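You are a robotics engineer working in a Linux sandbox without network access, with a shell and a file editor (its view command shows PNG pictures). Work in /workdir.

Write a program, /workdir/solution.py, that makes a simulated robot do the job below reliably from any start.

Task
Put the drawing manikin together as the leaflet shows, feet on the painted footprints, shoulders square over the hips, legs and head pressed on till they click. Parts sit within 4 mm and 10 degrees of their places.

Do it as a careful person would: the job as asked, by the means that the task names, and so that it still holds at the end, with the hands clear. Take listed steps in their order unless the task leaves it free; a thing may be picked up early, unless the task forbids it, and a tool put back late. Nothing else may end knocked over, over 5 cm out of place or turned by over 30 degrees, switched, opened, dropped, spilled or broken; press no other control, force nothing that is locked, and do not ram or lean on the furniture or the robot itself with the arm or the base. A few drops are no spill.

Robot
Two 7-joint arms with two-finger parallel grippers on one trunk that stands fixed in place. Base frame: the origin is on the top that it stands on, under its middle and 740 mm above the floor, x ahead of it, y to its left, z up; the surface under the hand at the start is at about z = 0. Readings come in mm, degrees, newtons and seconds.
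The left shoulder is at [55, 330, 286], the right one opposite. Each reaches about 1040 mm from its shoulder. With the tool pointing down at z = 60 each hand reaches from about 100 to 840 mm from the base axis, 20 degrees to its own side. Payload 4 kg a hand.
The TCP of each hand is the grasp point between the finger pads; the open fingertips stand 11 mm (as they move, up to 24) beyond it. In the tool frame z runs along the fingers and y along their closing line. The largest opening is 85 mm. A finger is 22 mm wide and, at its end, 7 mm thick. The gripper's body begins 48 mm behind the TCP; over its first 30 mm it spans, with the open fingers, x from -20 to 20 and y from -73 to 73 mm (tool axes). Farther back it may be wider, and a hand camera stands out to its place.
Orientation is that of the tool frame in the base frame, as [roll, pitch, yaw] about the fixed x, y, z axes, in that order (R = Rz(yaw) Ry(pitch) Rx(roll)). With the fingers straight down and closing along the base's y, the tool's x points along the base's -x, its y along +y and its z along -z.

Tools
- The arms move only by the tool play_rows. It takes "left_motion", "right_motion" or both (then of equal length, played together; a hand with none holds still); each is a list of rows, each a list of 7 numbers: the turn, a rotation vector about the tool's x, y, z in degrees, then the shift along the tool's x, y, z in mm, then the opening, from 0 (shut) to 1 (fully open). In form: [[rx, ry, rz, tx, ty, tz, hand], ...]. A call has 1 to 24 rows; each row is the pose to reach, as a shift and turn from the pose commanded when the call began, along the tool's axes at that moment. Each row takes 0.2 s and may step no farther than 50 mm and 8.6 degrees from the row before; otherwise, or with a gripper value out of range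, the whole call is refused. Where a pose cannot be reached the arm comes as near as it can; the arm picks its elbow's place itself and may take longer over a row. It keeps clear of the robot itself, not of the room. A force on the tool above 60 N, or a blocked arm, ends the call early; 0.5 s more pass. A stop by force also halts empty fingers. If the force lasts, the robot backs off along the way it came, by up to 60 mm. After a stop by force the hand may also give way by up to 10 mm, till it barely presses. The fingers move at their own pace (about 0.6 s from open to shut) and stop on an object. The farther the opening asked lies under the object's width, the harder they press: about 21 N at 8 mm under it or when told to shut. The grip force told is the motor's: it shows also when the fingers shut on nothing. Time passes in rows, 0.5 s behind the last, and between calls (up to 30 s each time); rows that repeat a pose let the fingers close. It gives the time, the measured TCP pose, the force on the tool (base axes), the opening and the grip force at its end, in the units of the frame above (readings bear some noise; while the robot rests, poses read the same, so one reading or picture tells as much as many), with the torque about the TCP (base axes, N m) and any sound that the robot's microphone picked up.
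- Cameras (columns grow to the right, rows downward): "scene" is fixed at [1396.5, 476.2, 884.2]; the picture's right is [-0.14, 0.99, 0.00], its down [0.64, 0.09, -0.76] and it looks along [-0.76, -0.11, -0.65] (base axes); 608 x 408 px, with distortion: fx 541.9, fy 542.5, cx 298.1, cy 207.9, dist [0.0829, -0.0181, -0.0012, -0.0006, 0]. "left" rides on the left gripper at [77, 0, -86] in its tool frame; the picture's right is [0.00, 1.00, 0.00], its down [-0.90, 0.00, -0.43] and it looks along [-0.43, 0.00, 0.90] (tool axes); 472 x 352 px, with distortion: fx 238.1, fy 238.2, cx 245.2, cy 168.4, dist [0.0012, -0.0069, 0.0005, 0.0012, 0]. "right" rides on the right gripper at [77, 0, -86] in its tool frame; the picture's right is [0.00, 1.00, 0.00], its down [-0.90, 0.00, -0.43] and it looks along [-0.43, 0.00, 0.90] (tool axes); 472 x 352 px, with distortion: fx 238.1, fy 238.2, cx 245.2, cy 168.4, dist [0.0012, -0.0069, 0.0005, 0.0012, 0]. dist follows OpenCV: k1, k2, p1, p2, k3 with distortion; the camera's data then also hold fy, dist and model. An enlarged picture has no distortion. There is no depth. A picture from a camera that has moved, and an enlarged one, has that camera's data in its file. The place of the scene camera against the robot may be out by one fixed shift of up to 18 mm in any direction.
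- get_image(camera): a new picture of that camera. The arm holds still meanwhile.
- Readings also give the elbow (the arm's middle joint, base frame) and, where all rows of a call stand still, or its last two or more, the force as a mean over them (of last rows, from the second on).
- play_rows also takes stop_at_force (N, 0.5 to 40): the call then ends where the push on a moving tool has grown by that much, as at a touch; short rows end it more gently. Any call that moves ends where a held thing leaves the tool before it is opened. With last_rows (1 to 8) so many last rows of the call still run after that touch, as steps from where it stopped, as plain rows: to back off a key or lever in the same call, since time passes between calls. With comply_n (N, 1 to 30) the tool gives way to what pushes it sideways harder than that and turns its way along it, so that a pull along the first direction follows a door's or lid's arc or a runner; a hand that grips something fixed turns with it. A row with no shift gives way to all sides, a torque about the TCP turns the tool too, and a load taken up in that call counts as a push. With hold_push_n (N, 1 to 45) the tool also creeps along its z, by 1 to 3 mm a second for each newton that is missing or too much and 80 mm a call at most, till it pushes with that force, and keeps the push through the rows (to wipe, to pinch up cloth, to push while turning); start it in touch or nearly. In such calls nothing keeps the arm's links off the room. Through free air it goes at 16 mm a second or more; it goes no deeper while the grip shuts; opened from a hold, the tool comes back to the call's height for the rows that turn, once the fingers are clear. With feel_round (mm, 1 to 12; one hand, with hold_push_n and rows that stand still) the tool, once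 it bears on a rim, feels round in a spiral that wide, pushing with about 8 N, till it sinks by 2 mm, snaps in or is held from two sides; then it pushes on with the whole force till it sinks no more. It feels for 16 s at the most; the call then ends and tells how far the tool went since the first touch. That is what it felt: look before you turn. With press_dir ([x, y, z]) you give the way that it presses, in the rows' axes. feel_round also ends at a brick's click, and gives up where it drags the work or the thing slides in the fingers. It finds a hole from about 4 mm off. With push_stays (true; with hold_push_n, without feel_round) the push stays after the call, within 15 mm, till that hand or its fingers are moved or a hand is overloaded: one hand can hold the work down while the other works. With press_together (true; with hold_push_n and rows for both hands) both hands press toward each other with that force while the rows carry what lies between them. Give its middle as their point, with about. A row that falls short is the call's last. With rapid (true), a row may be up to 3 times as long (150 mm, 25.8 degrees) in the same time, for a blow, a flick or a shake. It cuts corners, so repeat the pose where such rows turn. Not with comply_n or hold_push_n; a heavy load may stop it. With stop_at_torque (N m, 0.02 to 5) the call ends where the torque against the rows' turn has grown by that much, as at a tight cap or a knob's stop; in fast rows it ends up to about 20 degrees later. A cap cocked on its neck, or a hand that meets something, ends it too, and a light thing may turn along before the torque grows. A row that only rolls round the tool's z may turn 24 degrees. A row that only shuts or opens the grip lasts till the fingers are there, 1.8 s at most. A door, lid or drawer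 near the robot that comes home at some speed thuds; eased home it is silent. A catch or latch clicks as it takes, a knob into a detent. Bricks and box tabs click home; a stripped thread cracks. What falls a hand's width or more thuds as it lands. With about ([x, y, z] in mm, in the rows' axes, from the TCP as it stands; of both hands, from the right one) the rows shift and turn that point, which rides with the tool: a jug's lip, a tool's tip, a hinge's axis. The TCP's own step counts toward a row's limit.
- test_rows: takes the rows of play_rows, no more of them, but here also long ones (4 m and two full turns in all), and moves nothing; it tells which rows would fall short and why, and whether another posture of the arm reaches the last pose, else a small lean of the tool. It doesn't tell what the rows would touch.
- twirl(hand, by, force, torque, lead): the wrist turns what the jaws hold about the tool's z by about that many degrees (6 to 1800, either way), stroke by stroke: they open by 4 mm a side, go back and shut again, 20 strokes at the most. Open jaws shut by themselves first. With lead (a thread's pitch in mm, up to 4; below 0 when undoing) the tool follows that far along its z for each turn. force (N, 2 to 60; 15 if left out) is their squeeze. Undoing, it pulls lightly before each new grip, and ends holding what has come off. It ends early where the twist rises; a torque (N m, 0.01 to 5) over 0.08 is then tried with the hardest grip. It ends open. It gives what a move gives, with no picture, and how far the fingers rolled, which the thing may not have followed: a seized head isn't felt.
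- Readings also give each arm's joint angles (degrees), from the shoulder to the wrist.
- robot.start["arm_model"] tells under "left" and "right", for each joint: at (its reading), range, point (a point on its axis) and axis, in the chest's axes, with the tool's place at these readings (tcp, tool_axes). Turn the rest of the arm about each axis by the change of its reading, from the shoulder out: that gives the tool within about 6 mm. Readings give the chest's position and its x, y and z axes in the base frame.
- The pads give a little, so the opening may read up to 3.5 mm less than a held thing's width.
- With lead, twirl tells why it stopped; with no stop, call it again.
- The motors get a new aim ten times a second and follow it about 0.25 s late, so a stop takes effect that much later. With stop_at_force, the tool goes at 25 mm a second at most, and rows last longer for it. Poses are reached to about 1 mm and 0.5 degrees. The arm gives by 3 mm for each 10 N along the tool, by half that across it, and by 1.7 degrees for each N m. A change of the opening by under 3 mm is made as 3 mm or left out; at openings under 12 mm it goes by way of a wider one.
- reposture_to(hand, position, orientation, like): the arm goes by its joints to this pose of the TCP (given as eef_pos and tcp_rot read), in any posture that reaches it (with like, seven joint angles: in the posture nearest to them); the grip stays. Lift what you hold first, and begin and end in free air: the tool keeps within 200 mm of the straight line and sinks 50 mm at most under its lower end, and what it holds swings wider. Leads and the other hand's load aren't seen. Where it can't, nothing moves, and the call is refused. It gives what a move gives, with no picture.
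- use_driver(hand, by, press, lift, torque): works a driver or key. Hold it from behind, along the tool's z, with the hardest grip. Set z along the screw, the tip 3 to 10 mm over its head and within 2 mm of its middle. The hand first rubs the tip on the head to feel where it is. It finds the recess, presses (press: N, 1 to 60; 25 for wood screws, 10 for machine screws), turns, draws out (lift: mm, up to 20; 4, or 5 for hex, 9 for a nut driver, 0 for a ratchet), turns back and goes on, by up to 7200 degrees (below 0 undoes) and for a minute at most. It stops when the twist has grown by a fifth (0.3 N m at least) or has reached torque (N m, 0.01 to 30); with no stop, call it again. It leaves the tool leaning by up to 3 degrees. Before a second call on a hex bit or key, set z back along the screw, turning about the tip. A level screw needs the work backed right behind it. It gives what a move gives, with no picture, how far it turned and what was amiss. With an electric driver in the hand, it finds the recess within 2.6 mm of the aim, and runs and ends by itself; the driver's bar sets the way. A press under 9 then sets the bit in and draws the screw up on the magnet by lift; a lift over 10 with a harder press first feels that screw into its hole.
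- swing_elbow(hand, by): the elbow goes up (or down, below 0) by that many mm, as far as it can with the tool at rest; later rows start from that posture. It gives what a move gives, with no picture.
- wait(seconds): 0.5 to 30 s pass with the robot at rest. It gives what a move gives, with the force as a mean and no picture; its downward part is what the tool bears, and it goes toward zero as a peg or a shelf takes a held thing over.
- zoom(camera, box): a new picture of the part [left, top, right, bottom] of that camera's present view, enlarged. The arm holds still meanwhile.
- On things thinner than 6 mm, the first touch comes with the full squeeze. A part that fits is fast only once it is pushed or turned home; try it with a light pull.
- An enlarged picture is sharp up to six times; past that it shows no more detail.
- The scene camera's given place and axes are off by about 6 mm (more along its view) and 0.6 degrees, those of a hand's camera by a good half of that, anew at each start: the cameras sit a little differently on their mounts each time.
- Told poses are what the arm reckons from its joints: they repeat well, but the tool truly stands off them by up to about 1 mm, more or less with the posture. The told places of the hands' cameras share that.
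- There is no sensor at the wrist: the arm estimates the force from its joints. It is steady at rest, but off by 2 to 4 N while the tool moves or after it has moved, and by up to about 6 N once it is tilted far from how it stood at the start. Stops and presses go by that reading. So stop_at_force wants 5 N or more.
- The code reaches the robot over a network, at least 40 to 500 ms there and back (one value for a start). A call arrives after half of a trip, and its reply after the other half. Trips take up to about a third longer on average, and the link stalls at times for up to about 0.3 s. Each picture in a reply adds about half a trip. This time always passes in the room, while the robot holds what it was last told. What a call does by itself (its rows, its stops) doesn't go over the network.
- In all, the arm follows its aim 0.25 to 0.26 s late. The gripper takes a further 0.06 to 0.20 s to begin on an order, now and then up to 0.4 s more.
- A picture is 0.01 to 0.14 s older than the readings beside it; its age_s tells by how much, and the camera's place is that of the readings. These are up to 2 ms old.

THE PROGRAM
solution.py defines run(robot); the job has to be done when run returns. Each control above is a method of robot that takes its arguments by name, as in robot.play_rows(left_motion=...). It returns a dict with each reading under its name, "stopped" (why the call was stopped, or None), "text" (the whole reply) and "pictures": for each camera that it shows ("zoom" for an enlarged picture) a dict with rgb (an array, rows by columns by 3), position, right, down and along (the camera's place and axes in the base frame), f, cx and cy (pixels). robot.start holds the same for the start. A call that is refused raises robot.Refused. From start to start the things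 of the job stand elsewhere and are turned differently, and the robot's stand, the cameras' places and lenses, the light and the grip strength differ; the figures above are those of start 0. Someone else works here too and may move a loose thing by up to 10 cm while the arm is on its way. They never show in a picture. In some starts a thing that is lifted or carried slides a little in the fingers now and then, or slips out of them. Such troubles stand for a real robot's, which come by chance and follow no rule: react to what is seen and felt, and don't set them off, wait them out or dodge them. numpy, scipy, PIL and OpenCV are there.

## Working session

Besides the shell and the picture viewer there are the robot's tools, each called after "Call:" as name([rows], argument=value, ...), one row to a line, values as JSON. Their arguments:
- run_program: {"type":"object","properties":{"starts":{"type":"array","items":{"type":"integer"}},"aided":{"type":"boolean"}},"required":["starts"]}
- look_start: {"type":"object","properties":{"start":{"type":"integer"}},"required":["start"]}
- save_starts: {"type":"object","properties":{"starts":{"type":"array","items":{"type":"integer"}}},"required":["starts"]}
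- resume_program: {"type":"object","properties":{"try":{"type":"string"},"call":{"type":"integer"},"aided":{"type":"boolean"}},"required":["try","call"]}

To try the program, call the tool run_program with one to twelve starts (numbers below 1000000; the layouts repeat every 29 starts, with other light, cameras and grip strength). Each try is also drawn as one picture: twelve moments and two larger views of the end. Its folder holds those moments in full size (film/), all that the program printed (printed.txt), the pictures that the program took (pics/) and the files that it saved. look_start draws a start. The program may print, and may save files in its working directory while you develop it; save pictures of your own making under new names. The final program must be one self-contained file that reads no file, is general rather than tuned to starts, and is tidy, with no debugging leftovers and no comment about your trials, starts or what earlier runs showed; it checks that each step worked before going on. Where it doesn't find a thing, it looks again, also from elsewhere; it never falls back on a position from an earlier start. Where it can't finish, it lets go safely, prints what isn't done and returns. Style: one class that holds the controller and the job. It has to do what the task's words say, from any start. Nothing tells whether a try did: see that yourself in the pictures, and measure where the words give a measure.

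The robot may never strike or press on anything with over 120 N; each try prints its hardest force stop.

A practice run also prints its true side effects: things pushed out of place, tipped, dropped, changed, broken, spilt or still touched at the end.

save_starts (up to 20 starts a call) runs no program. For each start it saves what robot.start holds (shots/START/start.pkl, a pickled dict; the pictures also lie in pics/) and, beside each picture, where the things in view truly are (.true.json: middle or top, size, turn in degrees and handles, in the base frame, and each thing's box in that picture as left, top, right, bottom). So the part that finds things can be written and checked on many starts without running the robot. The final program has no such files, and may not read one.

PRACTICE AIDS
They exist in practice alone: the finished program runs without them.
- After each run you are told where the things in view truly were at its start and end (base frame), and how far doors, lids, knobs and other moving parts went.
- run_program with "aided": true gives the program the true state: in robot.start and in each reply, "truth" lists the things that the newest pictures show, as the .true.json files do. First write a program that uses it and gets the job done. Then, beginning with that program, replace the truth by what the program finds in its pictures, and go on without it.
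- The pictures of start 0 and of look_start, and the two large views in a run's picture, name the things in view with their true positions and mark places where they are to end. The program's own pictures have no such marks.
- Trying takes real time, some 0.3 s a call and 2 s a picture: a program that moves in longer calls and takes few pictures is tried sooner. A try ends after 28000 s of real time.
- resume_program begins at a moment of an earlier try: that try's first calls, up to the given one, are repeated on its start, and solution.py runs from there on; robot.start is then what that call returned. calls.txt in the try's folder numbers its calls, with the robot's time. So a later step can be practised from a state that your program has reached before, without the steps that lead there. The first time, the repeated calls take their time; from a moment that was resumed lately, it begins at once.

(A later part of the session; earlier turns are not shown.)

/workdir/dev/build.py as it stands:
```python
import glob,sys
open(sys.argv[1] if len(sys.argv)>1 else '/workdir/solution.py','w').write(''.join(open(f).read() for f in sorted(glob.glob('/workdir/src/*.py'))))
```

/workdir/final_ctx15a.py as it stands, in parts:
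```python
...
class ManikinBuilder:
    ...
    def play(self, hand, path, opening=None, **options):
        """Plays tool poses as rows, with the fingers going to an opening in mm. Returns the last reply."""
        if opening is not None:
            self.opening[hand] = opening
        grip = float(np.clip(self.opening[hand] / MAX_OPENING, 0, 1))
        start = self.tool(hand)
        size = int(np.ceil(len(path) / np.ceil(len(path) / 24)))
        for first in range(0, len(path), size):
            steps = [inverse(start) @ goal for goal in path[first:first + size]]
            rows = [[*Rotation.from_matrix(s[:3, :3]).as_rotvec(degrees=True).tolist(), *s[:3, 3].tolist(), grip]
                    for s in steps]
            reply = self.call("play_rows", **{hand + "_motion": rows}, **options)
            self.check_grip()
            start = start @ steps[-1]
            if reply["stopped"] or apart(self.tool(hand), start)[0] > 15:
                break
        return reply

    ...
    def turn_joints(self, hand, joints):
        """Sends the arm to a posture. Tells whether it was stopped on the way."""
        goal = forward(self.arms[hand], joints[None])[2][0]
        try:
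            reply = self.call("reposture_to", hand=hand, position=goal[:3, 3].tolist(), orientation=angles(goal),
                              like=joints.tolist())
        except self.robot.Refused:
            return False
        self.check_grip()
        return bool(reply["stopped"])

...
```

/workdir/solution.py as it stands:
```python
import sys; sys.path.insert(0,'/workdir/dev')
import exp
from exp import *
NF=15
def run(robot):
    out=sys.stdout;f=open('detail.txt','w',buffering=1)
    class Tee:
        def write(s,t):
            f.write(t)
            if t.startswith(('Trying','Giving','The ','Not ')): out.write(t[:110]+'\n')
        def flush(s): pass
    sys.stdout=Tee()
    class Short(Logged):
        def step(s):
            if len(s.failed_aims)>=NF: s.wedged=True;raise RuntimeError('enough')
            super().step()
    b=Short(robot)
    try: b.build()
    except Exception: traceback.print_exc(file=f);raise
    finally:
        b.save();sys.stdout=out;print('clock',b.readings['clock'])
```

```bash
cd /workdir && grep -n -B22 -A22 "fingers missed the ball" runs/043_start272/detail.txt | cut -c1-220; grep -n -B12 -A3 "seat of the leg" runs/043_start284/detail.txt | cut -c1-220 | head -80
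```

```text
165-===== grip ball 48 ('cost', 140, 'width', 27.5, 'at', array([-4.6,  0. , 27.2]), 'z', array([ 0.3, -0. , -1. ]), 'y', array([-0., -1.,  0.]), 'tilt', 15) 1.1
166- 410.7 repo r 0  [ 491.5 -441.7  278.7] q [ 120  -39  100   89 -140  -85   62] F [-1.2  1.1  0.4] w 38.4 0.0 
167- 413.8 repo r 0  [ 708.4 -443.9  566.7] q [ 118  -43   77   63 -124  -65   16] F [-3.1  1.3  1.7] w 38.4 0.1 
168- 416.5 repo r 0  [ 725.3 -440.2  752.8] q [130 -37  70  56 -85 -67   1] F [-3.8  1.8 -0.9] w 38.4 0.1 
169- 419.4 repo r 0  [ 630.8 -417.2  974.1] q [141 -31  62  50 -47 -67 -15] F [-2.4  2.2  1.3] w 38.4 0.1 
170- 422.1 repo r 0  [ 432.6 -408.2 1133.8] q [153 -26  54  45  -7 -70 -31] F [-1.1  0.7  0.5] w 38.4 0.1 
171- 424.3 repo r 0  [ 444.9 -519.3 1112.9] q [155 -33  22  43   8 -69 -48] F [-3.4  2.2  0.6] w 38.4 0.0 
172- 426.8 repo r 0  [ 534.5 -669.2 1004.9] q [159 -42 -12  42  26 -68 -63] F [-2.   2.  -1.4] w 38.4 0.0 
173- 429.0 repo r 0  [ 685.5 -756.3  798.4] q [163 -50 -46  40  44 -68 -78] F [-2.6  1.9  0. ] w 38.4 0.2 
174- 431.2 repo r 0  [ 695.3 -746.4  542. ] q [ 163  -52  -68   38   71  -89 -101] F [-2.1  2.1  1.4] w 38.4 0.1 
175- 433.4 repo r 0  [ 627.2 -649.5  370.8] q [ 163  -54  -92   34   99 -110 -125] F [-1.8  1.  -0.2] w 38.4 0.0 
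176- 435.7 play r 9  [ 675.8 -682.1  118. ] q [ 168  -74  -95   52   91  -90 -112] F [-3.6  2.3  1.1] w 38.4 0.0 
177- 436.7 play r 2  [ 675.8 -682.   118.2] q [ 168  -74  -95   52   91  -90 -112] F [-3.6  2.3  1.1] w 41.2 0.2 
178-       identify 80 [-429.   73.   10.] ['ball'] -> ('ball', array([-428.7,   73. ,   10.1]), [-0.0, 0.0, 1.0], 1.93) 0.2
179-       fit confirm 81 ['ball'] [0.  0.  0.1] [-0.   0.  -0.3] 0.99
180-===== grip ball 48 ('cost', 94, 'width', 27.5, 'at', array([-4.6,  0. , 27.2]), 'z', array([ 0.3, -0. , -1. ]), 'y', array([-0., -1.,  0.]), 'tilt', 15) 1.7
181- 440.3 play r 2  [ 682.8 -681.4   95.6] q [ 168  -76  -96   52   90  -88 -112] F [-1.4 -0.9  1. ] w 41.2 0.0 
182-       fit confirm 82 ['ball'] [ 0.  -0.1  0. ] [ 0.   0.  -0.1] 1.0
183- 444.3 play r 15 {'stop_at_force': 9} [ 700.6 -680.    27. ] q [ 167  -82  -99   50   88  -82 -114] F [-1.2  1.8 -0.4] w 41.2 0.1 
184- 445.5 play r 1  [ 700.7 -680.    26.9] q [ 167  -82  -99   50   88  -82 -113] F [-2.3  2.3  1. ] w 0.0 21.1 
185- 446.7 play r 1  [ 700.6 -680.1   26.7] q [ 167  -82  -99   50   88  -82 -113] F [-2.3  2.3  1. ] w 42.0 0.0 
186- 448.1 play r 4  [ 682.1 -680.4   96.2] q [ 168  -76  -96   52   91  -88 -113] F [-2.7  0.5  1.2] w 41.6 0.0 
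187:Trying again: the fingers missed the ball.
188-===== grip ball 48 ('cost', 105, 'width', 27.5, 'at', array([-4. ,  2.3, 27.2]), 'z', array([ 0.2, -0.1, -1. ]), 'y', array([-0.5, -0.9,  0. ]), 'tilt', 15) 1.4
189- 456.2 play r 2  [ 681.8 -680.9  129.2] q [ 167  -74  -95   50   92  -90 -114] F [-2.1  1.3  0.9] w 41.6 0.1 
190- 458.4 repo r 0  [ 659.6 -707.3  118.5] q [ 167  -64 -119   58  118  -70 -143] F [-2.4  0.9 -0.5] w 41.6 0.1 
191- 459.4 play r 2  [ 659.4 -707.3  118.5] q [ 167  -64 -119   57  119  -70 -143] F [-2.2 -0.5 -0.3] w 41.6 0.1 
192-       identify 84 [-429.   73.   10.] ['ball'] -> None 0.4
193-       identify 85 [-477.  157.   20.] [] -> ('ball', array([-477.6,  159.7,    9.9]), [-0.0, -0.0, 1.0], 1.87) 2.6
194-Trying again: the ball is not where it was.
195-===== grip ball 48 ('cost', 95, 'width', 27.5, 'at', array([-4. ,  2.3, 27.2]), 'z', array([ 0.2, -0.1, -1. ]), 'y', array([-0.5, -0.9,  0. ]), 'tilt', 15) 1.3
196- 465.4 play r 2  [ 670.3 -722.4  118.9] q [ 164  -66 -119   51  118  -72 -144] F [-1.4  1.3  0.5] w 41.6 0.1 
197-       identify 87 [-478.  160.   10.] ['ball'] -> ('ball', array([-477.2,  159.8,    9.9]), [-0.0, -0.0, 1.0], 1.89) 0.1
198-       fit confirm 88 ['ball'] [-0.1 -0.1  0.1] [ 0.   0.  -0.1] 1.0
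199-===== grip ball 48 ('cost', 95, 'width', 27.5, 'at', array([-4. ,  2.3, 27.2]), 'z', array([ 0.2, -0.1, -1. ]), 'y', array([-0.5, -0.9,  0. ]), 'tilt', 15) 1.3
200- 468.9 play r 3  [ 658.6 -765.7   94.4] q [ 159  -69 -120   47  116  -72 -142] F [-3.1  0.3  0.3] w 41.6 0.0 
201-       fit confirm 89 ['ball'] [0.2 0.1 0.4] [ 0.   0.  -0.6] 0.99
202- 472.9 play r 15 {'stop_at_force': 9} [ 674.4 -774.4   27.6] q [ 157  -76 -121   43  114  -68 -144] F [-2.2 -0.2  0.9] w 41.6 0.0 
203- 473.9 play r 1  [ 674.3 -774.4   27.6] q [ 157  -76 -121   43  114  -68 -144] F [-2.3 -0.2  0.9] w 26.8 40.2 
204- 478.5 play r 20 {'stop_at_force': 7} [ 674.3 -774.3   63.6] q [ 157  -73 -121   42  116  -71 -145] F [-1.1  0.6  0.1] w 26.8 39.5 
205- 489.7 play r 7  [ 650.3 -754.8  250. ] q [ 155  -60 -118   34  122  -88 -151] F [-2.2  2.4  0.9] w 26.8 40.0 
206- 492.6 repo r 0  [ 699.8 -820.4  484.2] q [ 159  -55  -80   37   81  -78 -142] F [-1.5 -0.4 -0.4] w 26.8 39.8 
207- 495.3 repo r 0  [ 685.2 -756.   799.7] q [ 163  -50  -46   40   44  -68 -132] F [-1.8  2.4  1. ] w 26.8 40.1 
208- 497.7 repo r 0  [ 535.5 -666.6 1006.4] q [ 159  -42  -12   41   26  -68 -123] F [-2.6  0.3  0.3] w 26.8 40.0 
209- 500.0 repo r 0  [ 446.5 -519.2 1112.2] q [ 154  -34   22   44    7  -69 -113] F [-2.8  1.1 -0.6] w 26.8 39.6 
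71- 244.8 repo l 0  [211.2 290.9 345.3] q [ -4 -25 -11 117  -3  85 -66] F [ 0.4  0.5 -0.2] w 22.4 23.8 
72- 247.6 repo l 0  [191.  275.3 313.3] q [ 40 -25   9 123   4  81 -88] F [-0.1 -0.4  1.1] w 22.4 23.4 
73- 250.1 repo l 0  [165.1 233.1 303.2] q [  69  -25   14  124    6   80 -118] F [-1.   0.9 -0.6] w 22.4 23.6 
74- 253.2 repo l 0  [231.8 240.6 329.4] q [ 77 -28  30 119  13  79 -75] F [-2.1 -0.6 -1.4] w 22.4 23.9 
75- 256.3 repo l 0  [301.8 262.8 338.7] q [ 88 -30  47 114  19  79 -32] F [-0.9 -0.6  0.2] w 22.4 23.7 
76- 259.1 repo l 0  [370.7 295.7 325.7] q [102 -36  64 108  28  80   7] F [-0.6  0.6  1. ] w 22.4 23.9 
77- 262.2 repo l 0  [432.5 337.1 289.9] q [113 -38  82 103  35  79  50] F [-0.8 -0.9  1.5] w 22.4 23.8 
78- 265.2 repo l 0  [483.1 384.3 239.2] q [124 -43  97  97  43  80  91] F [-2.1 -0.3  0.5] w 22.4 23.7 
79- 267.4 repo l 0  [381.5 375.9 220.9] q [120 -52 111  91  17  94 107] F [-0.1  0.5 -0.2] w 22.4 24.3 
80- 269.8 repo l 0  [378.1 368.8 275.9] q [117 -60 127  84 -12 105 125] F [-0.4  1.7 -0.5] w 22.4 23.5 
81- 270.9 play l 2  [377.7 369.6 275.7] q [117 -60 127  84 -12 105 125] F [ 0.   1.7 -0.3] w 22.4 23.7 
82-       fit measure_seat 41 ['plinth'] [0. 0. 0.] [0. 0. 0.] 0.0
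83:Trying again: the seat of the leg is not where it was.
84- 274.8 play l 2  [378.  368.9 275.4] q [117 -60 126  85 -12 105 126] F [-0.3  2.1  0.3] w 22.4 23.3 
85-       fit measure_seat 43 ['plinth'] [0. 0. 0.] [0. 0. 0.] 0.0
86:Trying again: the seat of the leg is not where it was.
87- 279.9 play l 9  [479.5 343.1 306.7] q [134 -31 126  80   9  88 114] F [-1.3  0.1 -0.4] w 22.4 24.0 
88-       fit fit_board 44 ['board', 'plinth', 'rack', 'arm', 'arm'] [ 6.2 -1.8  0. ] [-0. -0. -1.] 0.93
89-       fit fit_board 45 ['board', 'plinth', 'rack', 'arm', 'arm'] [0.5 0.5 0.1] [-0.  -0.   0.1] 0.97
90-       identify 47 [-163.   -4.   39.] ['hips'] -> ('hips', array([-163.4,   -5.7,   26.3]), [-0.0, 0.01, 1.0], 1.94) 0.1
91-       identify 48 [  33. -165.   20.] ['head'] -> ('head', array([  34.8, -165.4,   19.8]), [0.0, -0.0, 1.0], 1.82) 0.1
92- 285.6 play l 9  [379.6 368.7 276.3] q [117 -60 126  84 -11 105 125] F [-0.1  1.7  0.8] w 22.4 23.5 
93-       fit measure_seat 50 ['plinth'] [0. 0. 0.] [0. 0. 0.] 0.0
94:Trying again: the seat of the leg is not where it was.
95- 291.2 play l 9  [453.1 205.7 151.6] q [130 -69 132  98 -20  67 130] F [0.  1.4 1. ] w 22.4 23.6 
96- 293.9 play l 10 {'stop_at_force': 6} [453.1 205.7 124.5] q [130 -73 133  97 -19  66 131] F [-1.9  2.6  5.9] w 22.4 23.6 
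97- 295.4 play l 1  [453.1 205.7 124.3] q [130 -73 133  97 -19  66 131] F [-0.9  2.   1.5] w 29.1 0.1 
```

```bash
cd /workdir && python3 dev/build.py && cmp solution.py final_ctx15a.py
```

```text
(no output)
```

Call:
run_program(starts=[291,294,298,300,303,306,314,315,292,290,295,309])

```text
start 291: the program ran to its end; ended at 738 s after 286 calls; force stops 0; side effects: none; picture: runs/044_start291/film.png
truly, at the start (base frame, mm): manikin hips middle [694.0, -409.0, 41.0], turned -14.0 degrees; waist ball middle [630.0, -341.0, 20.0], turned -165.0 degrees; manikin chest middle [322.0, -31.0, 47.0], turned -68.0 degrees; manikin arm middle [168.0, -158.0, 81.0], turned -45.0 degrees; manikin arm middle [125.0, -115.0, 81.0], turned 135.0 degrees; manikin neck middle [462.0, -111.0, 7.0], turned -49.0 degrees; manikin leg middle [488.0, -256.0, 80.0], turned 56.0 degrees; manikin leg middle [569.0, -470.0, 80.0], turned 24.0 degrees; manikin head middle [282.0, -226.0, 28.0], turned 34.0 degrees; leaflet middle [241.0, -538.0, 133.0], turned 137.0 degrees; weighted plinth middle [359.0, -278.0, 26.0], turned 135.0 degrees; manikin work board middle [380.0, -257.0, 68.0], turned 135.0 degrees
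truly, at the end (base frame, mm): manikin hips middle [359.0, -278.0, 189.0], turned -45.0 degrees; waist ball middle [359.0, -278.0, 198.0], turned -118.0 degrees; manikin chest middle [359.0, -278.0, 244.0], turned -45.0 degrees; manikin arm middle [381.0, -300.0, 204.0], turned -45.0 degrees; manikin arm middle [338.0, -256.0, 204.0], turned 135.0 degrees; manikin neck middle [359.0, -278.0, 264.0], turned 123.0 degrees; manikin leg middle [356.0, -261.0, 100.0], turned 135.0 degrees; manikin leg middle [376.0, -281.0, 100.0], turned 136.0 degrees; manikin head middle [359.0, -278.0, 288.0], turned -37.0 degrees; weighted plinth middle [359.0, -278.0, 26.0], turned 135.0 degrees; manikin work board middle [380.0, -257.0, 68.0], turned 135.0 degrees
The manikin is put together.

start 294: the program ran to its end; ended at 911 s after 385 calls; force stops 0; side effects: none; picture: runs/044_start294/film.png
truly, at the start (base frame, mm): manikin hips middle [416.0, -437.0, 41.0], turned -85.0 degrees; waist ball middle [487.0, -156.0, 20.0], turned 92.0 degrees; manikin chest middle [564.0, -410.0, 47.0], turned 132.0 degrees; manikin arm middle [168.0, -158.0, 81.0], turned -45.0 degrees; manikin arm middle [125.0, -115.0, 81.0], turned 135.0 degrees; manikin neck middle [23.0, -129.0, 6.0], turned -90.0 degrees; manikin leg middle [558.0, -254.0, 80.0], turned 164.0 degrees; manikin leg middle [586.0, -537.0, 80.0], turned 126.0 degrees; manikin head middle [395.0, -41.0, 18.0], turned -84.0 degrees; leaflet middle [262.0, -553.0, 133.0], turned 128.0 degrees; weighted plinth middle [359.0, -278.0, 26.0], turned 135.0 degrees; manikin work board middle [380.0, -257.0, 68.0], turned 135.0 degrees
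truly, at the end (base frame, mm): manikin hips middle [357.0, -279.0, 189.0], turned -45.0 degrees; waist ball middle [356.0, -279.0, 198.0], turned 159.0 degrees; manikin chest middle [357.0, -279.0, 244.0], turned 135.0 degrees; manikin arm middle [378.0, -301.0, 204.0], turned -45.0 degrees; manikin arm middle [335.0, -257.0, 204.0], turned 135.0 degrees; manikin neck middle [357.0, -279.0, 264.0], turned 168.0 degrees; manikin leg middle [354.0, -262.0, 100.0], turned 136.0 degrees; manikin leg middle [374.0, -282.0, 100.0], turned 135.0 degrees; manikin head middle [357.0, -279.0, 288.0], turned -169.0 degrees; leaflet middle [262.0, -553.0, 133.0], turned 128.0 degrees; weighted plinth middle [357.0, -279.0, 26.0], turned 135.0 degrees; manikin work board middle [378.0, -258.0, 68.0], turned 135.0 degrees
Trying again: the hand has no room to take the neck.
Trying again: the hand has no room to take the neck.
Trying again: the hand has no room to take the neck.
Trying again: the fingers missed the neck.
Trying again: the neck is not where it was.
The manikin is put together.

start 298: the program ran to its end; ended at 595 s after 259 calls; force stops 0; side effects: none; picture: runs/044_start298/film.png
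truly, at the start (base frame, mm): manikin hips middle [586.0, -662.0, 41.0], turned 22.0 degrees; waist ball middle [641.0, -287.0, 13.0], turned -89.0 degrees; manikin chest middle [317.0, -86.0, 47.0], turned 83.0 degrees; manikin arm middle [239.0, -229.0, 81.0], turned -45.0 degrees; manikin arm middle [195.0, -185.0, 81.0], turned 135.0 degrees; manikin neck middle [492.0, -103.0, 7.0], turned -56.0 degrees; manikin leg middle [574.0, -318.0, 80.0], turned 130.0 degrees; manikin leg middle [477.0, -439.0, 80.0], turned 150.0 degrees; manikin head middle [328.0, -286.0, 28.0], turned 23.0 degrees; leaflet middle [246.0, -576.0, 133.0], turned 138.0 degrees; weighted plinth middle [429.0, -348.0, 26.0], turned 135.0 degrees; manikin work board middle [451.0, -327.0, 68.0], turned 135.0 degrees
truly, at the end (base frame, mm): manikin hips middle [430.0, -349.0, 189.0], turned 135.0 degrees; waist ball middle [430.0, -349.0, 198.0], turned -48.0 degrees; manikin chest middle [430.0, -349.0, 244.0], turned -45.0 degrees; manikin arm middle [452.0, -370.0, 204.0], turned -45.0 degrees; manikin arm middle [408.0, -327.0, 204.0], turned 136.0 degrees; manikin neck middle [430.0, -349.0, 264.0], turned -99.0 degrees; manikin leg middle [446.0, -351.0, 100.0], turned 135.0 degrees; manikin leg middle [427.0, -332.0, 100.0], turned 135.0 degrees; manikin head middle [430.0, -349.0, 288.0], turned 10.0 degrees; weighted plinth middle [430.0, -348.0, 26.0], turned 135.0 degrees; manikin work board middle [451.0, -327.0, 68.0], turned 135.0 degrees; leaflet middle [246.0, -576.0, 133.0], turned 138.0 degrees
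The manikin is put together.

start 300: the program ran to its end; ended at 1257 s after 478 calls; force stops 0; side effects: none; picture: runs/044_start300/film.png
truly, at the start (base frame, mm): manikin hips middle [755.0, -462.0, 41.0], turned -169.0 degrees; waist ball middle [560.0, -480.0, 20.0], turned -110.0 degrees; manikin chest middle [507.0, -114.0, 17.0], turned -16.0 degrees; manikin arm middle [239.0, -229.0, 81.0], turned -45.0 degrees; manikin arm middle [195.0, -185.0, 81.0], turned 135.0 degrees; manikin neck middle [270.0, -299.0, 16.0], turned 159.0 degrees; manikin leg middle [807.0, -639.0, 10.0], turned 133.0 degrees; manikin leg middle [758.0, -671.0, 10.0], turned -50.0 degrees; manikin head middle [339.0, 13.0, 18.0], turned -44.0 degrees; leaflet middle [312.0, -610.0, 133.0], turned 142.0 degrees; weighted plinth middle [429.0, -348.0, 26.0], turned 135.0 degrees; manikin work board middle [451.0, -327.0, 68.0], turned 135.0 degrees
truly, at the end (base frame, mm): manikin hips middle [424.0, -353.0, 189.0], turned 141.0 degrees; waist ball middle [424.0, -353.0, 198.0], turned -156.0 degrees; manikin chest middle [424.0, -353.0, 244.0], turned -45.0 degrees; manikin arm middle [446.0, -375.0, 204.0], turned -45.0 degrees; manikin arm middle [416.0, -331.0, 213.0], turned 135.0 degrees; manikin neck middle [424.0, -353.0, 264.0], turned 119.0 degrees; manikin leg middle [441.0, -354.0, 100.0], turned 142.0 degrees; manikin leg middle [419.0, -336.0, 100.0], turned 142.0 degrees; manikin head middle [424.0, -353.0, 288.0], turned -145.0 degrees; leaflet middle [312.0, -610.0, 133.0], turned 142.0 degrees; weighted plinth middle [424.0, -353.0, 26.0], turned 142.0 degrees; manikin work board middle [451.0, -327.0, 68.0], turned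 135.0 degrees
Trying again: the seat of the leg is not where it was.
Trying again: the seat of the leg is not where it was.
Trying again: the seat of the leg is not where it was.
Trying again: the leg is not where it was.
Trying again: the seat of the leg is not where it was.
Trying again: the seat of the leg is not where it was.
Trying again: the seat of the leg is not where it was.
Trying again: the arm finds no way there.
Trying again: the seat of the arm is not where it was.
The manikin is put together.

start 303: the program ran to its end; ended at 826 s after 330 calls; force stops 0; side effects: none; picture: runs/044_start303/film.png
truly, at the start (base frame, mm): manikin hips middle [733.0, -610.0, 35.0], turned -147.0 degrees; waist ball middle [478.0, -522.0, 20.0], turned 140.0 degrees; manikin chest middle [515.0, -440.0, 47.0], turned 42.0 degrees; manikin arm middle [239.0, -229.0, 81.0], turned -45.0 degrees; manikin arm middle [195.0, -185.0, 81.0], turned 135.0 degrees; manikin neck middle [593.0, -314.0, 16.0], turned -170.0 degrees; manikin leg middle [552.0, -508.0, 80.0], turned -95.0 degrees; manikin leg middle [828.0, -596.0, 10.0], turned -44.0 degrees; manikin head middle [532.0, -247.0, 28.0], turned 88.0 degrees; manikin work board middle [450.0, -327.0, 68.0], turned 135.0 degrees; weighted plinth middle [429.0, -349.0, 26.0], turned 135.0 degrees
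truly, at the end (base frame, mm): manikin hips middle [429.0, -348.0, 189.0], turned 134.0 degrees; waist ball middle [429.0, -348.0, 198.0], turned -176.0 degrees; manikin chest middle [429.0, -349.0, 244.0], turned 130.0 degrees; manikin arm middle [449.0, -372.0, 204.0], turned -50.0 degrees; manikin arm middle [410.0, -325.0, 204.0], turned 130.0 degrees; manikin neck middle [430.0, -349.0, 264.0], turned 145.0 degrees; manikin leg middle [446.0, -352.0, 100.0], turned 135.0 degrees; manikin leg middle [426.0, -332.0, 100.0], turned 137.0 degrees; manikin head middle [429.0, -349.0, 288.0], turned 76.0 degrees; manikin work board middle [450.0, -327.0, 68.0], turned 135.0 degrees; weighted plinth middle [429.0, -349.0, 26.0], turned 135.0 degrees
The manikin is put together.

start 306: the program ran to its end; ended at 746 s after 309 calls; force stops 0; side effects: none; picture: runs/044_start306/film.png
truly, at the start (base frame, mm): manikin hips middle [467.0, -505.0, 41.0], turned 110.0 degrees; waist ball middle [654.0, -247.0, 10.0], turned -10.0 degrees; manikin chest middle [465.0, -218.0, 47.0], turned -75.0 degrees; manikin arm middle [239.0, -229.0, 81.0], turned -45.0 degrees; manikin arm middle [195.0, -185.0, 81.0], turned 135.0 degrees; manikin neck middle [351.0, -233.0, 16.0], turned 96.0 degrees; manikin leg middle [749.0, -294.0, 20.0], turned -44.0 degrees; manikin leg middle [574.0, -312.0, 80.0], turned 45.0 degrees; manikin head middle [198.0, -120.0, 28.0], turned 57.0 degrees; weighted plinth middle [429.0, -349.0, 26.0], turned 135.0 degrees; manikin work board middle [450.0, -327.0, 68.0], turned 135.0 degrees; leaflet middle [289.0, -606.0, 133.0], turned 131.0 degrees
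truly, at the end (base frame, mm): manikin hips middle [429.0, -348.0, 189.0], turned 135.0 degrees; waist ball middle [429.0, -348.0, 198.0], turned 39.0 degrees; manikin chest middle [429.0, -349.0, 244.0], turned -44.0 degrees; manikin arm middle [451.0, -370.0, 204.0], turned -44.0 degrees; manikin arm middle [407.0, -327.0, 204.0], turned 136.0 degrees; manikin neck middle [429.0, -349.0, 264.0], turned 86.0 degrees; manikin leg middle [426.0, -332.0, 100.0], turned 135.0 degrees; manikin leg middle [446.0, -351.0, 100.0], turned 137.0 degrees; manikin head middle [429.0, -349.0, 288.0], turned 46.0 degrees; weighted plinth middle [429.0, -349.0, 26.0], turned 135.0 degrees; manikin work board middle [450.0, -327.0, 68.0], turned 135.0 degrees; leaflet middle [289.0, -606.0, 133.0], turned 131.0 degrees
Trying again: the hand met something on its way to the leg.
Trying again: the hand met something on its way to the leg.
The manikin is put together.

start 314: the program ran to its end; ended at 767 s after 299 calls; force stops 0; side effects: none; picture: runs/044_start314/film.png
truly, at the start (base frame, mm): manikin hips middle [788.0, -454.0, 41.0], turned -76.0 degrees; waist ball middle [492.0, -161.0, 20.0], turned -45.0 degrees; manikin chest middle [339.0, -292.0, 47.0], turned 79.0 degrees; manikin arm middle [239.0, -229.0, 81.0], turned -45.0 degrees; manikin arm middle [195.0, -185.0, 81.0], turned 135.0 degrees; manikin neck middle [145.0, -183.0, 16.0], turned 56.0 degrees; manikin leg middle [817.0, -342.0, 9.0], turned 46.0 degrees; manikin leg middle [632.0, -682.0, 80.0], turned 47.0 degrees; manikin head middle [212.0, -48.0, 28.0], turned -45.0 degrees; leaflet middle [256.0, -522.0, 133.0], turned 135.0 degrees; weighted plinth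 middle [429.0, -348.0, 26.0], turned 135.0 degrees; manikin work board middle [451.0, -327.0, 68.0], turned 135.0 degrees
truly, at the end (base frame, mm): manikin hips middle [429.0, -350.0, 189.0], turned -41.0 degrees; waist ball middle [429.0, -350.0, 198.0], turned -109.0 degrees; manikin chest middle [429.0, -350.0, 244.0], turned 142.0 degrees; manikin arm middle [453.0, -369.0, 204.0], turned -38.0 degrees; manikin arm middle [405.0, -331.0, 204.0], turned 142.0 degrees; manikin neck middle [429.0, -350.0, 264.0], turned 168.0 degrees; manikin leg middle [445.0, -352.0, 100.0], turned 138.0 degrees; manikin leg middle [424.0, -333.0, 100.0], turned 138.0 degrees; manikin head middle [429.0, -350.0, 288.0], turned -18.0 degrees; leaflet middle [256.0, -522.0, 133.0], turned 135.0 degrees; weighted plinth middle [428.0, -350.0, 26.0], turned 138.0 degrees; manikin work board middle [451.0, -327.0, 68.0], turned 135.0 degrees
The manikin is put together.

start 315: the program ran to its end; ended at 824 s after 336 calls; force stops 0; side effects: none; picture: runs/044_start315/film.png
truly, at the start (base frame, mm): manikin hips middle [401.0, -469.0, 41.0], turned 94.0 degrees; waist ball middle [490.0, -199.0, 20.0], turned 140.0 degrees; manikin chest middle [563.0, -584.0, 47.0], turned 112.0 degrees; manikin arm middle [239.0, -229.0, 81.0], turned -45.0 degrees; manikin arm middle [195.0, -185.0, 81.0], turned 135.0 degrees; manikin neck middle [392.0, -69.0, 16.0], turned -109.0 degrees; manikin leg middle [778.0, -328.0, 10.0], turned -134.0 degrees; manikin leg middle [711.0, -560.0, 80.0], turned 25.0 degrees; manikin head middle [153.0, -241.0, 28.0], turned -113.0 degrees; weighted plinth middle [429.0, -349.0, 26.0], turned 135.0 degrees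; manikin work board middle [450.0, -327.0, 68.0], turned 135.0 degrees; leaflet middle [267.0, -585.0, 133.0], turned 132.0 degrees
truly, at the end (base frame, mm): manikin hips middle [429.0, -348.0, 189.0], turned 135.0 degrees; waist ball middle [429.0, -348.0, 198.0], turned -157.0 degrees; manikin chest middle [429.0, -349.0, 244.0], turned 135.0 degrees; manikin arm middle [451.0, -370.0, 204.0], turned -45.0 degrees; manikin arm middle [408.0, -327.0, 204.0], turned 135.0 degrees; manikin neck middle [430.0, -349.0, 264.0], turned -127.0 degrees; manikin leg middle [426.0, -332.0, 100.0], turned 134.0 degrees; manikin leg middle [446.0, -352.0, 100.0], turned 135.0 degrees; manikin head middle [429.0, -349.0, 288.0], turned -131.0 degrees; weighted plinth middle [429.0, -349.0, 26.0], turned 135.0 degrees; manikin work board middle [450.0, -327.0, 68.0], turned 135.0 degrees; leaflet middle [267.0, -585.0, 133.0], turned 132.0 degrees
Trying again: the seat of the leg is not where it was.
Trying again: the seat of the leg is not where it was.
Trying again: the seat of the leg is not where it was.
The manikin is put together.

start 292: the program ran to its end; ended at 748 s after 321 calls; force stops 0; side effects: none; picture: runs/044_start292/film.png
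truly, at the start (base frame, mm): manikin hips middle [253.0, 123.0, 41.0], turned 67.0 degrees; waist ball middle [413.0, 212.0, 20.0], turned -159.0 degrees; manikin chest middle [492.0, 198.0, 47.0], turned 101.0 degrees; manikin arm middle [549.0, 539.0, 81.0], turned -135.0 degrees; manikin arm middle [592.0, 583.0, 81.0], turned 45.0 degrees; manikin neck middle [522.0, 627.0, 6.0], turned 40.0 degrees; manikin leg middle [313.0, 231.0, 80.0], turned -32.0 degrees; manikin leg middle [11.0, 135.0, 20.0], turned 113.0 degrees; manikin head middle [617.0, 530.0, 28.0], turned -91.0 degrees; leaflet middle [257.0, 566.0, 133.0], turned 41.0 degrees; weighted plinth middle [429.0, 349.0, 26.0], turned 45.0 degrees; manikin work board middle [450.0, 327.0, 68.0], turned 45.0 degrees
truly, at the end (base frame, mm): manikin hips middle [429.0, 348.0, 189.0], turned -135.0 degrees; waist ball middle [429.0, 348.0, 198.0], turned -179.0 degrees; manikin chest middle [429.0, 348.0, 244.0], turned 46.0 degrees; manikin arm middle [408.0, 326.0, 204.0], turned -134.0 degrees; manikin arm middle [450.0, 371.0, 204.0], turned 46.0 degrees; manikin neck middle [430.0, 349.0, 264.0], turned -119.0 degrees; manikin leg middle [446.0, 352.0, 100.0], turned 45.0 degrees; manikin leg middle [426.0, 332.0, 100.0], turned 46.0 degrees; manikin head middle [429.0, 348.0, 288.0], turned -45.0 degrees; manikin work board middle [450.0, 327.0, 68.0], turned 45.0 degrees; weighted plinth middle [429.0, 349.0, 26.0], turned 45.0 degrees
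Trying again: the fingers missed the ball.
Trying again: the ball is not where it was.
The manikin is put together.

start 290: the program ran to its end; ended at 765 s after 257 calls; force stops 0; side effects: none; picture: runs/044_start290/film.png
truly, at the start (base frame, mm): manikin hips middle [221.0, 255.0, 41.0], turned -79.0 degrees; waist ball middle [529.0, 277.0, 20.0], turned -59.0 degrees; manikin chest middle [315.0, 286.0, 47.0], turned 38.0 degrees; manikin arm middle [549.0, 539.0, 81.0], turned -135.0 degrees; manikin arm middle [592.0, 582.0, 81.0], turned 45.0 degrees; manikin neck middle [485.0, 489.0, 16.0], turned 166.0 degrees; manikin leg middle [278.0, 351.0, 80.0], turned -88.0 degrees; manikin leg middle [274.0, 184.0, 80.0], turned 54.0 degrees; manikin head middle [774.0, 497.0, 28.0], turned 158.0 degrees; weighted plinth middle [429.0, 349.0, 26.0], turned 45.0 degrees; leaflet middle [272.0, 595.0, 133.0], turned 41.0 degrees; manikin work board middle [450.0, 327.0, 68.0], turned 45.0 degrees
truly, at the end (base frame, mm): manikin hips middle [451.0, 184.0, 41.0], turned 63.0 degrees; waist ball middle [529.0, 277.0, 20.0], turned -59.0 degrees; manikin chest middle [315.0, 286.0, 47.0], turned 38.0 degrees; manikin arm middle [549.0, 539.0, 81.0], turned -135.0 degrees; manikin arm middle [592.0, 582.0, 81.0], turned 45.0 degrees; manikin neck middle [485.0, 489.0, 16.0], turned 166.0 degrees; manikin leg middle [424.0, 332.0, 100.0], turned 45.0 degrees; manikin leg middle [444.0, 351.0, 100.0], turned 45.0 degrees; manikin head middle [774.0, 497.0, 28.0], turned 158.0 degrees; weighted plinth middle [427.0, 348.0, 26.0], turned 43.0 degrees; manikin work board middle [450.0, 327.0, 68.0], turned 45.0 degrees
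Trying again: can't tell how the leg sits in the fingers.
Trying again: the hips is not where it was.
Trying again: the hips is not where it was.
Trying again: can't tell how the hips sits in the fingers.
Trying again: can't tell how the hips sits in the fingers.
Trying again: can't tell how the hips sits in the fingers.
Trying again: can't tell how the hips sits in the fingers.
Trying again: can't tell how the hips sits in the fingers.
Trying again: can't tell how the hips sits in the fingers.
Trying again: can't tell how the hips sits in the fingers.
Trying again: can't tell how the hips sits in the fingers.
Trying again: can't tell how the hips sits in the fingers.
Trying again: the seat of the hips is not where it was.
Trying again: the seat of the hips is not where it was.
Giving up: too many attempts have failed. Not done: hips put on, ball put on, chest put on, arm put on, arm put on, neck put on, head put on.

start 295: the program ran to its end; ended at 649 s after 279 calls; force stops 0; side effects: none; picture: runs/044_start295/film.png
truly, at the start (base frame, mm): manikin hips middle [735.0, -576.0, 41.0], turned 137.0 degrees; waist ball middle [486.0, -544.0, 20.0], turned 100.0 degrees; manikin chest middle [456.0, -146.0, 47.0], turned 55.0 degrees; manikin arm middle [239.0, -229.0, 81.0], turned -45.0 degrees; manikin arm middle [195.0, -185.0, 81.0], turned 135.0 degrees; manikin neck middle [327.0, -296.0, 16.0], turned 46.0 degrees; manikin leg middle [481.0, -443.0, 80.0], turned -4.0 degrees; manikin leg middle [580.0, -502.0, 80.0], turned 169.0 degrees; manikin head middle [236.0, -324.0, 28.0], turned -44.0 degrees; weighted plinth middle [429.0, -349.0, 26.0], turned 135.0 degrees; leaflet middle [307.0, -604.0, 133.0], turned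 140.0 degrees; manikin work board middle [450.0, -327.0, 68.0], turned 135.0 degrees
truly, at the end (base frame, mm): manikin hips middle [430.0, -349.0, 189.0], turned -46.0 degrees; waist ball middle [430.0, -349.0, 198.0], turned 60.0 degrees; manikin chest middle [430.0, -348.0, 244.0], turned -46.0 degrees; manikin arm middle [451.0, -371.0, 204.0], turned -46.0 degrees; manikin arm middle [408.0, -326.0, 204.0], turned 134.0 degrees; manikin neck middle [430.0, -349.0, 264.0], turned 96.0 degrees; manikin leg middle [426.0, -332.0, 100.0], turned 135.0 degrees; manikin leg middle [446.0, -352.0, 100.0], turned 133.0 degrees; manikin head middle [430.0, -348.0, 288.0], turned 32.0 degrees; manikin work board middle [450.0, -327.0, 68.0], turned 135.0 degrees; weighted plinth middle [429.0, -349.0, 26.0], turned 135.0 degrees
The manikin is put together.

start 309: the program ran to its end; ended at 564 s after 270 calls; force stops 0; side effects: none; picture: runs/044_start309/film.png
truly, at the start (base frame, mm): manikin hips middle [756.0, -438.0, 41.0], turned 91.0 degrees; waist ball middle [589.0, -446.0, 20.0], turned -3.0 degrees; manikin chest middle [274.0, -187.0, 47.0], turned 136.0 degrees; manikin arm middle [239.0, -229.0, 81.0], turned -45.0 degrees; manikin arm middle [195.0, -185.0, 81.0], turned 135.0 degrees; manikin neck middle [523.0, -269.0, 16.0], turned 131.0 degrees; manikin leg middle [485.0, -436.0, 80.0], turned 109.0 degrees; manikin leg middle [648.0, -539.0, 80.0], turned 94.0 degrees; manikin head middle [131.0, -197.0, 28.0], turned -137.0 degrees; weighted plinth middle [429.0, -349.0, 26.0], turned 135.0 degrees; manikin work board middle [450.0, -327.0, 68.0], turned 135.0 degrees; leaflet middle [281.0, -601.0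, 133.0], turned 146.0 degrees
truly, at the end (base frame, mm): manikin hips middle [430.0, -349.0, 189.0], turned 134.0 degrees; waist ball middle [430.0, -349.0, 198.0], turned 37.0 degrees; manikin chest middle [430.0, -349.0, 244.0], turned 135.0 degrees; manikin arm middle [451.0, -371.0, 204.0], turned -45.0 degrees; manikin arm middle [408.0, -327.0, 204.0], turned 135.0 degrees; manikin neck middle [430.0, -349.0, 264.0], turned 150.0 degrees; manikin leg middle [446.0, -352.0, 100.0], turned 133.0 degrees; manikin leg middle [426.0, -332.0, 100.0], turned 136.0 degrees; manikin head middle [430.0, -349.0, 288.0], turned -56.0 degrees; leaflet middle [281.0, -601.0, 133.0], turned 146.0 degrees; weighted plinth middle [429.0, -349.0, 26.0], turned 135.0 degrees; manikin work board middle [450.0, -327.0, 68.0], turned 135.0 degrees
Trying again: the neck can't be brought to its place.
The manikin is put together.
```

```bash
cd /workdir; ls runs/044_start290/pics | wc -l; ls runs/044_start290/pics | head -8; cat runs/044_start290/calls.txt | tr '\n' ';' | sed 's/ s / /g; s/play_rows/P/g; s/reposture_to/R/g; s/zoom/z/g' | cut -c1-4000
```

```text
262
000_left.json
000_left.png
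000_right.json
000_right.png
000_scene.json
000_scene.png
001_zoom.json
001_zoom.png
1 0.1 z;2 0.2 z;3 0.3 z;4 14.7 P;5 14.7 z;6 14.8 z;7 15.5 z;8 15.8 z;9 16.1 z;10 16.8 z;11 21.7 z;12 26.8 z;13 31.9 z;14 36.1 z;15 39.9 z;16 48.1 P;17 52.9 P;18 54.2 P;19 55.9 P;20 57.5 P;21 57.6 z;22 57.7 z;23 58.6 z;24 59.1 z;25 59.2 z;26 62.1 z;27 63.0 z;28 68.4 z;29 75.6 z;30 79.8 z;31 84.4 z;32 87.0 z;33 92.2 z;34 97.1 z;35 98.3 P;36 98.3 z;37 99.4 z;38 99.8 z;39 107.5 z;40 107.7 z;41 108.0 z;42 113.5 z;43 118.7 z;44 124.7 R;45 127.1 R;46 128.1 P;47 128.2 z;48 129.3 z;49 130.6 z;50 135.8 z;51 136.1 z;52 136.5 z;53 136.7 z;54 137.1 z;55 141.4 P;56 141.4 z;57 141.6 z;58 142.1 z;59 147.1 z;60 157.4 P;61 157.5 z;62 157.6 z;63 158.2 z;64 163.1 z;65 163.6 z;66 170.4 P;67 170.5 z;68 177.5 P;69 178.8 P;70 183.4 P;71 186.2 P;72 186.2 z;73 194.2 P;74 194.3 z;75 204.6 z;76 207.2 P;77 207.2 z;78 215.2 z;79 222.3 P;80 224.7 P;81 226.2 P;82 227.8 P;83 229.7 P;84 231.0 P;85 231.1 z;86 232.5 P;87 234.9 P;88 237.1 P;89 238.2 P;90 238.3 z;91 249.8 R;92 251.2 P;93 251.3 z;94 251.4 z;95 256.8 z;96 257.5 z;97 264.1 P;98 264.2 z;99 271.7 P;100 272.9 P;101 277.4 P;102 282.9 P;103 285.9 R;104 288.9 R;105 291.9 R;106 293.3 P;107 293.4 z;108 301.6 z;109 306.0 P;110 306.1 z;111 313.6 z;112 317.8 P;113 320.1 P;114 321.7 P;115 323.5 P;116 324.9 P;117 325.0 z;118 352.9 P;119 355.5 R;120 357.6 R;121 360.4 R;122 363.1 R;123 365.6 R;124 368.4 R;125 370.0 P;126 371.6 P;127 371.6 z;128 371.8 z;129 376.3 z;130 380.2 z;131 380.8 z;132 381.4 z;133 385.7 P;134 388.5 R;135 390.0 P;136 390.1 z;137 393.6 P;138 394.8 P;139 394.9 z;140 400.5 P;141 400.5 z;142 400.7 z;143 405.6 z;144 409.7 z;145 415.0 z;146 425.9 P;147 425.9 z;148 426.1 z;149 431.5 z;150 435.7 P;151 438.7 R;152 441.8 R;153 445.1 R;154 446.5 P;155 446.6 z;156 450.0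 P;157 451.4 P;158 451.5 z;159 456.8 P;160 456.9 z;161 457.1 z;162 463.5 z;163 475.3 P;164 475.4 z;165 475.5 z;166 479.8 z;167 481.8 P;168 481.9 z;169 487.4 P;170 489.0 P;171 493.6 P;172 496.0 P;173 496.1 z;174 497.2 z;175 497.3 z;176 502.7 P;177 502.8 z;178 516.8 R;179 520.0 R;180 523.1 R;181 526.2 R;182 527.8 P;183 527.9 z;184 535.3 P;185 535.4 z;186 546.3 P;187 549.3 P;188 550.3 P;189 551.6 P;190 555.7 P;191 555.8 z;192 556.0 z;193 560.8 z;194 563.0 P;195 563.1 z;196 568.5 P;197 570.4 P;198 575.0 P;199 577.7 P;200 577.8 z;201 594.2 P;202 594.3 z;203 602.7 P;204 602.8 z;205 612.7 P;206 615.5 P;207 616.7 P;208 618.1 P;209 620.7 P;210 622.1 P;211 622.2 z;212 622.3 z;213 627.1 z;214 628.4 z;215 635.6 z;216 638.0 P;217 638.1 z;218 642.9 P;219 644.6 P;220 649.2 P;221 656.8 P;222 659.6 R;223 662.4 R;224 663.4 P;225 663.5 z;226 669.0 P;227 669.1 z;228 681.6 P;229 681.7 z;230 695.3 P;231 698.3 P;232 699.7 P;233 701.1 P;234 705.0 P;235 706.4 P;236 706.5 z;237 706.7 z;238 707.0 z;239 711.2 z;240 716.5 z;241 718.3 P;242 718.4 z;243 722.8 P;244 724.3 P;245 728.8 P;246 731.0 P;247 731.1 z;248 737.9 z;249 742.8 P;250 745.8 P;251 745.9 z;252 750.8 z;253 757.2 P;254 760.3 P;255 761.3 P;256 762.6 P;257 765.2 P;
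```

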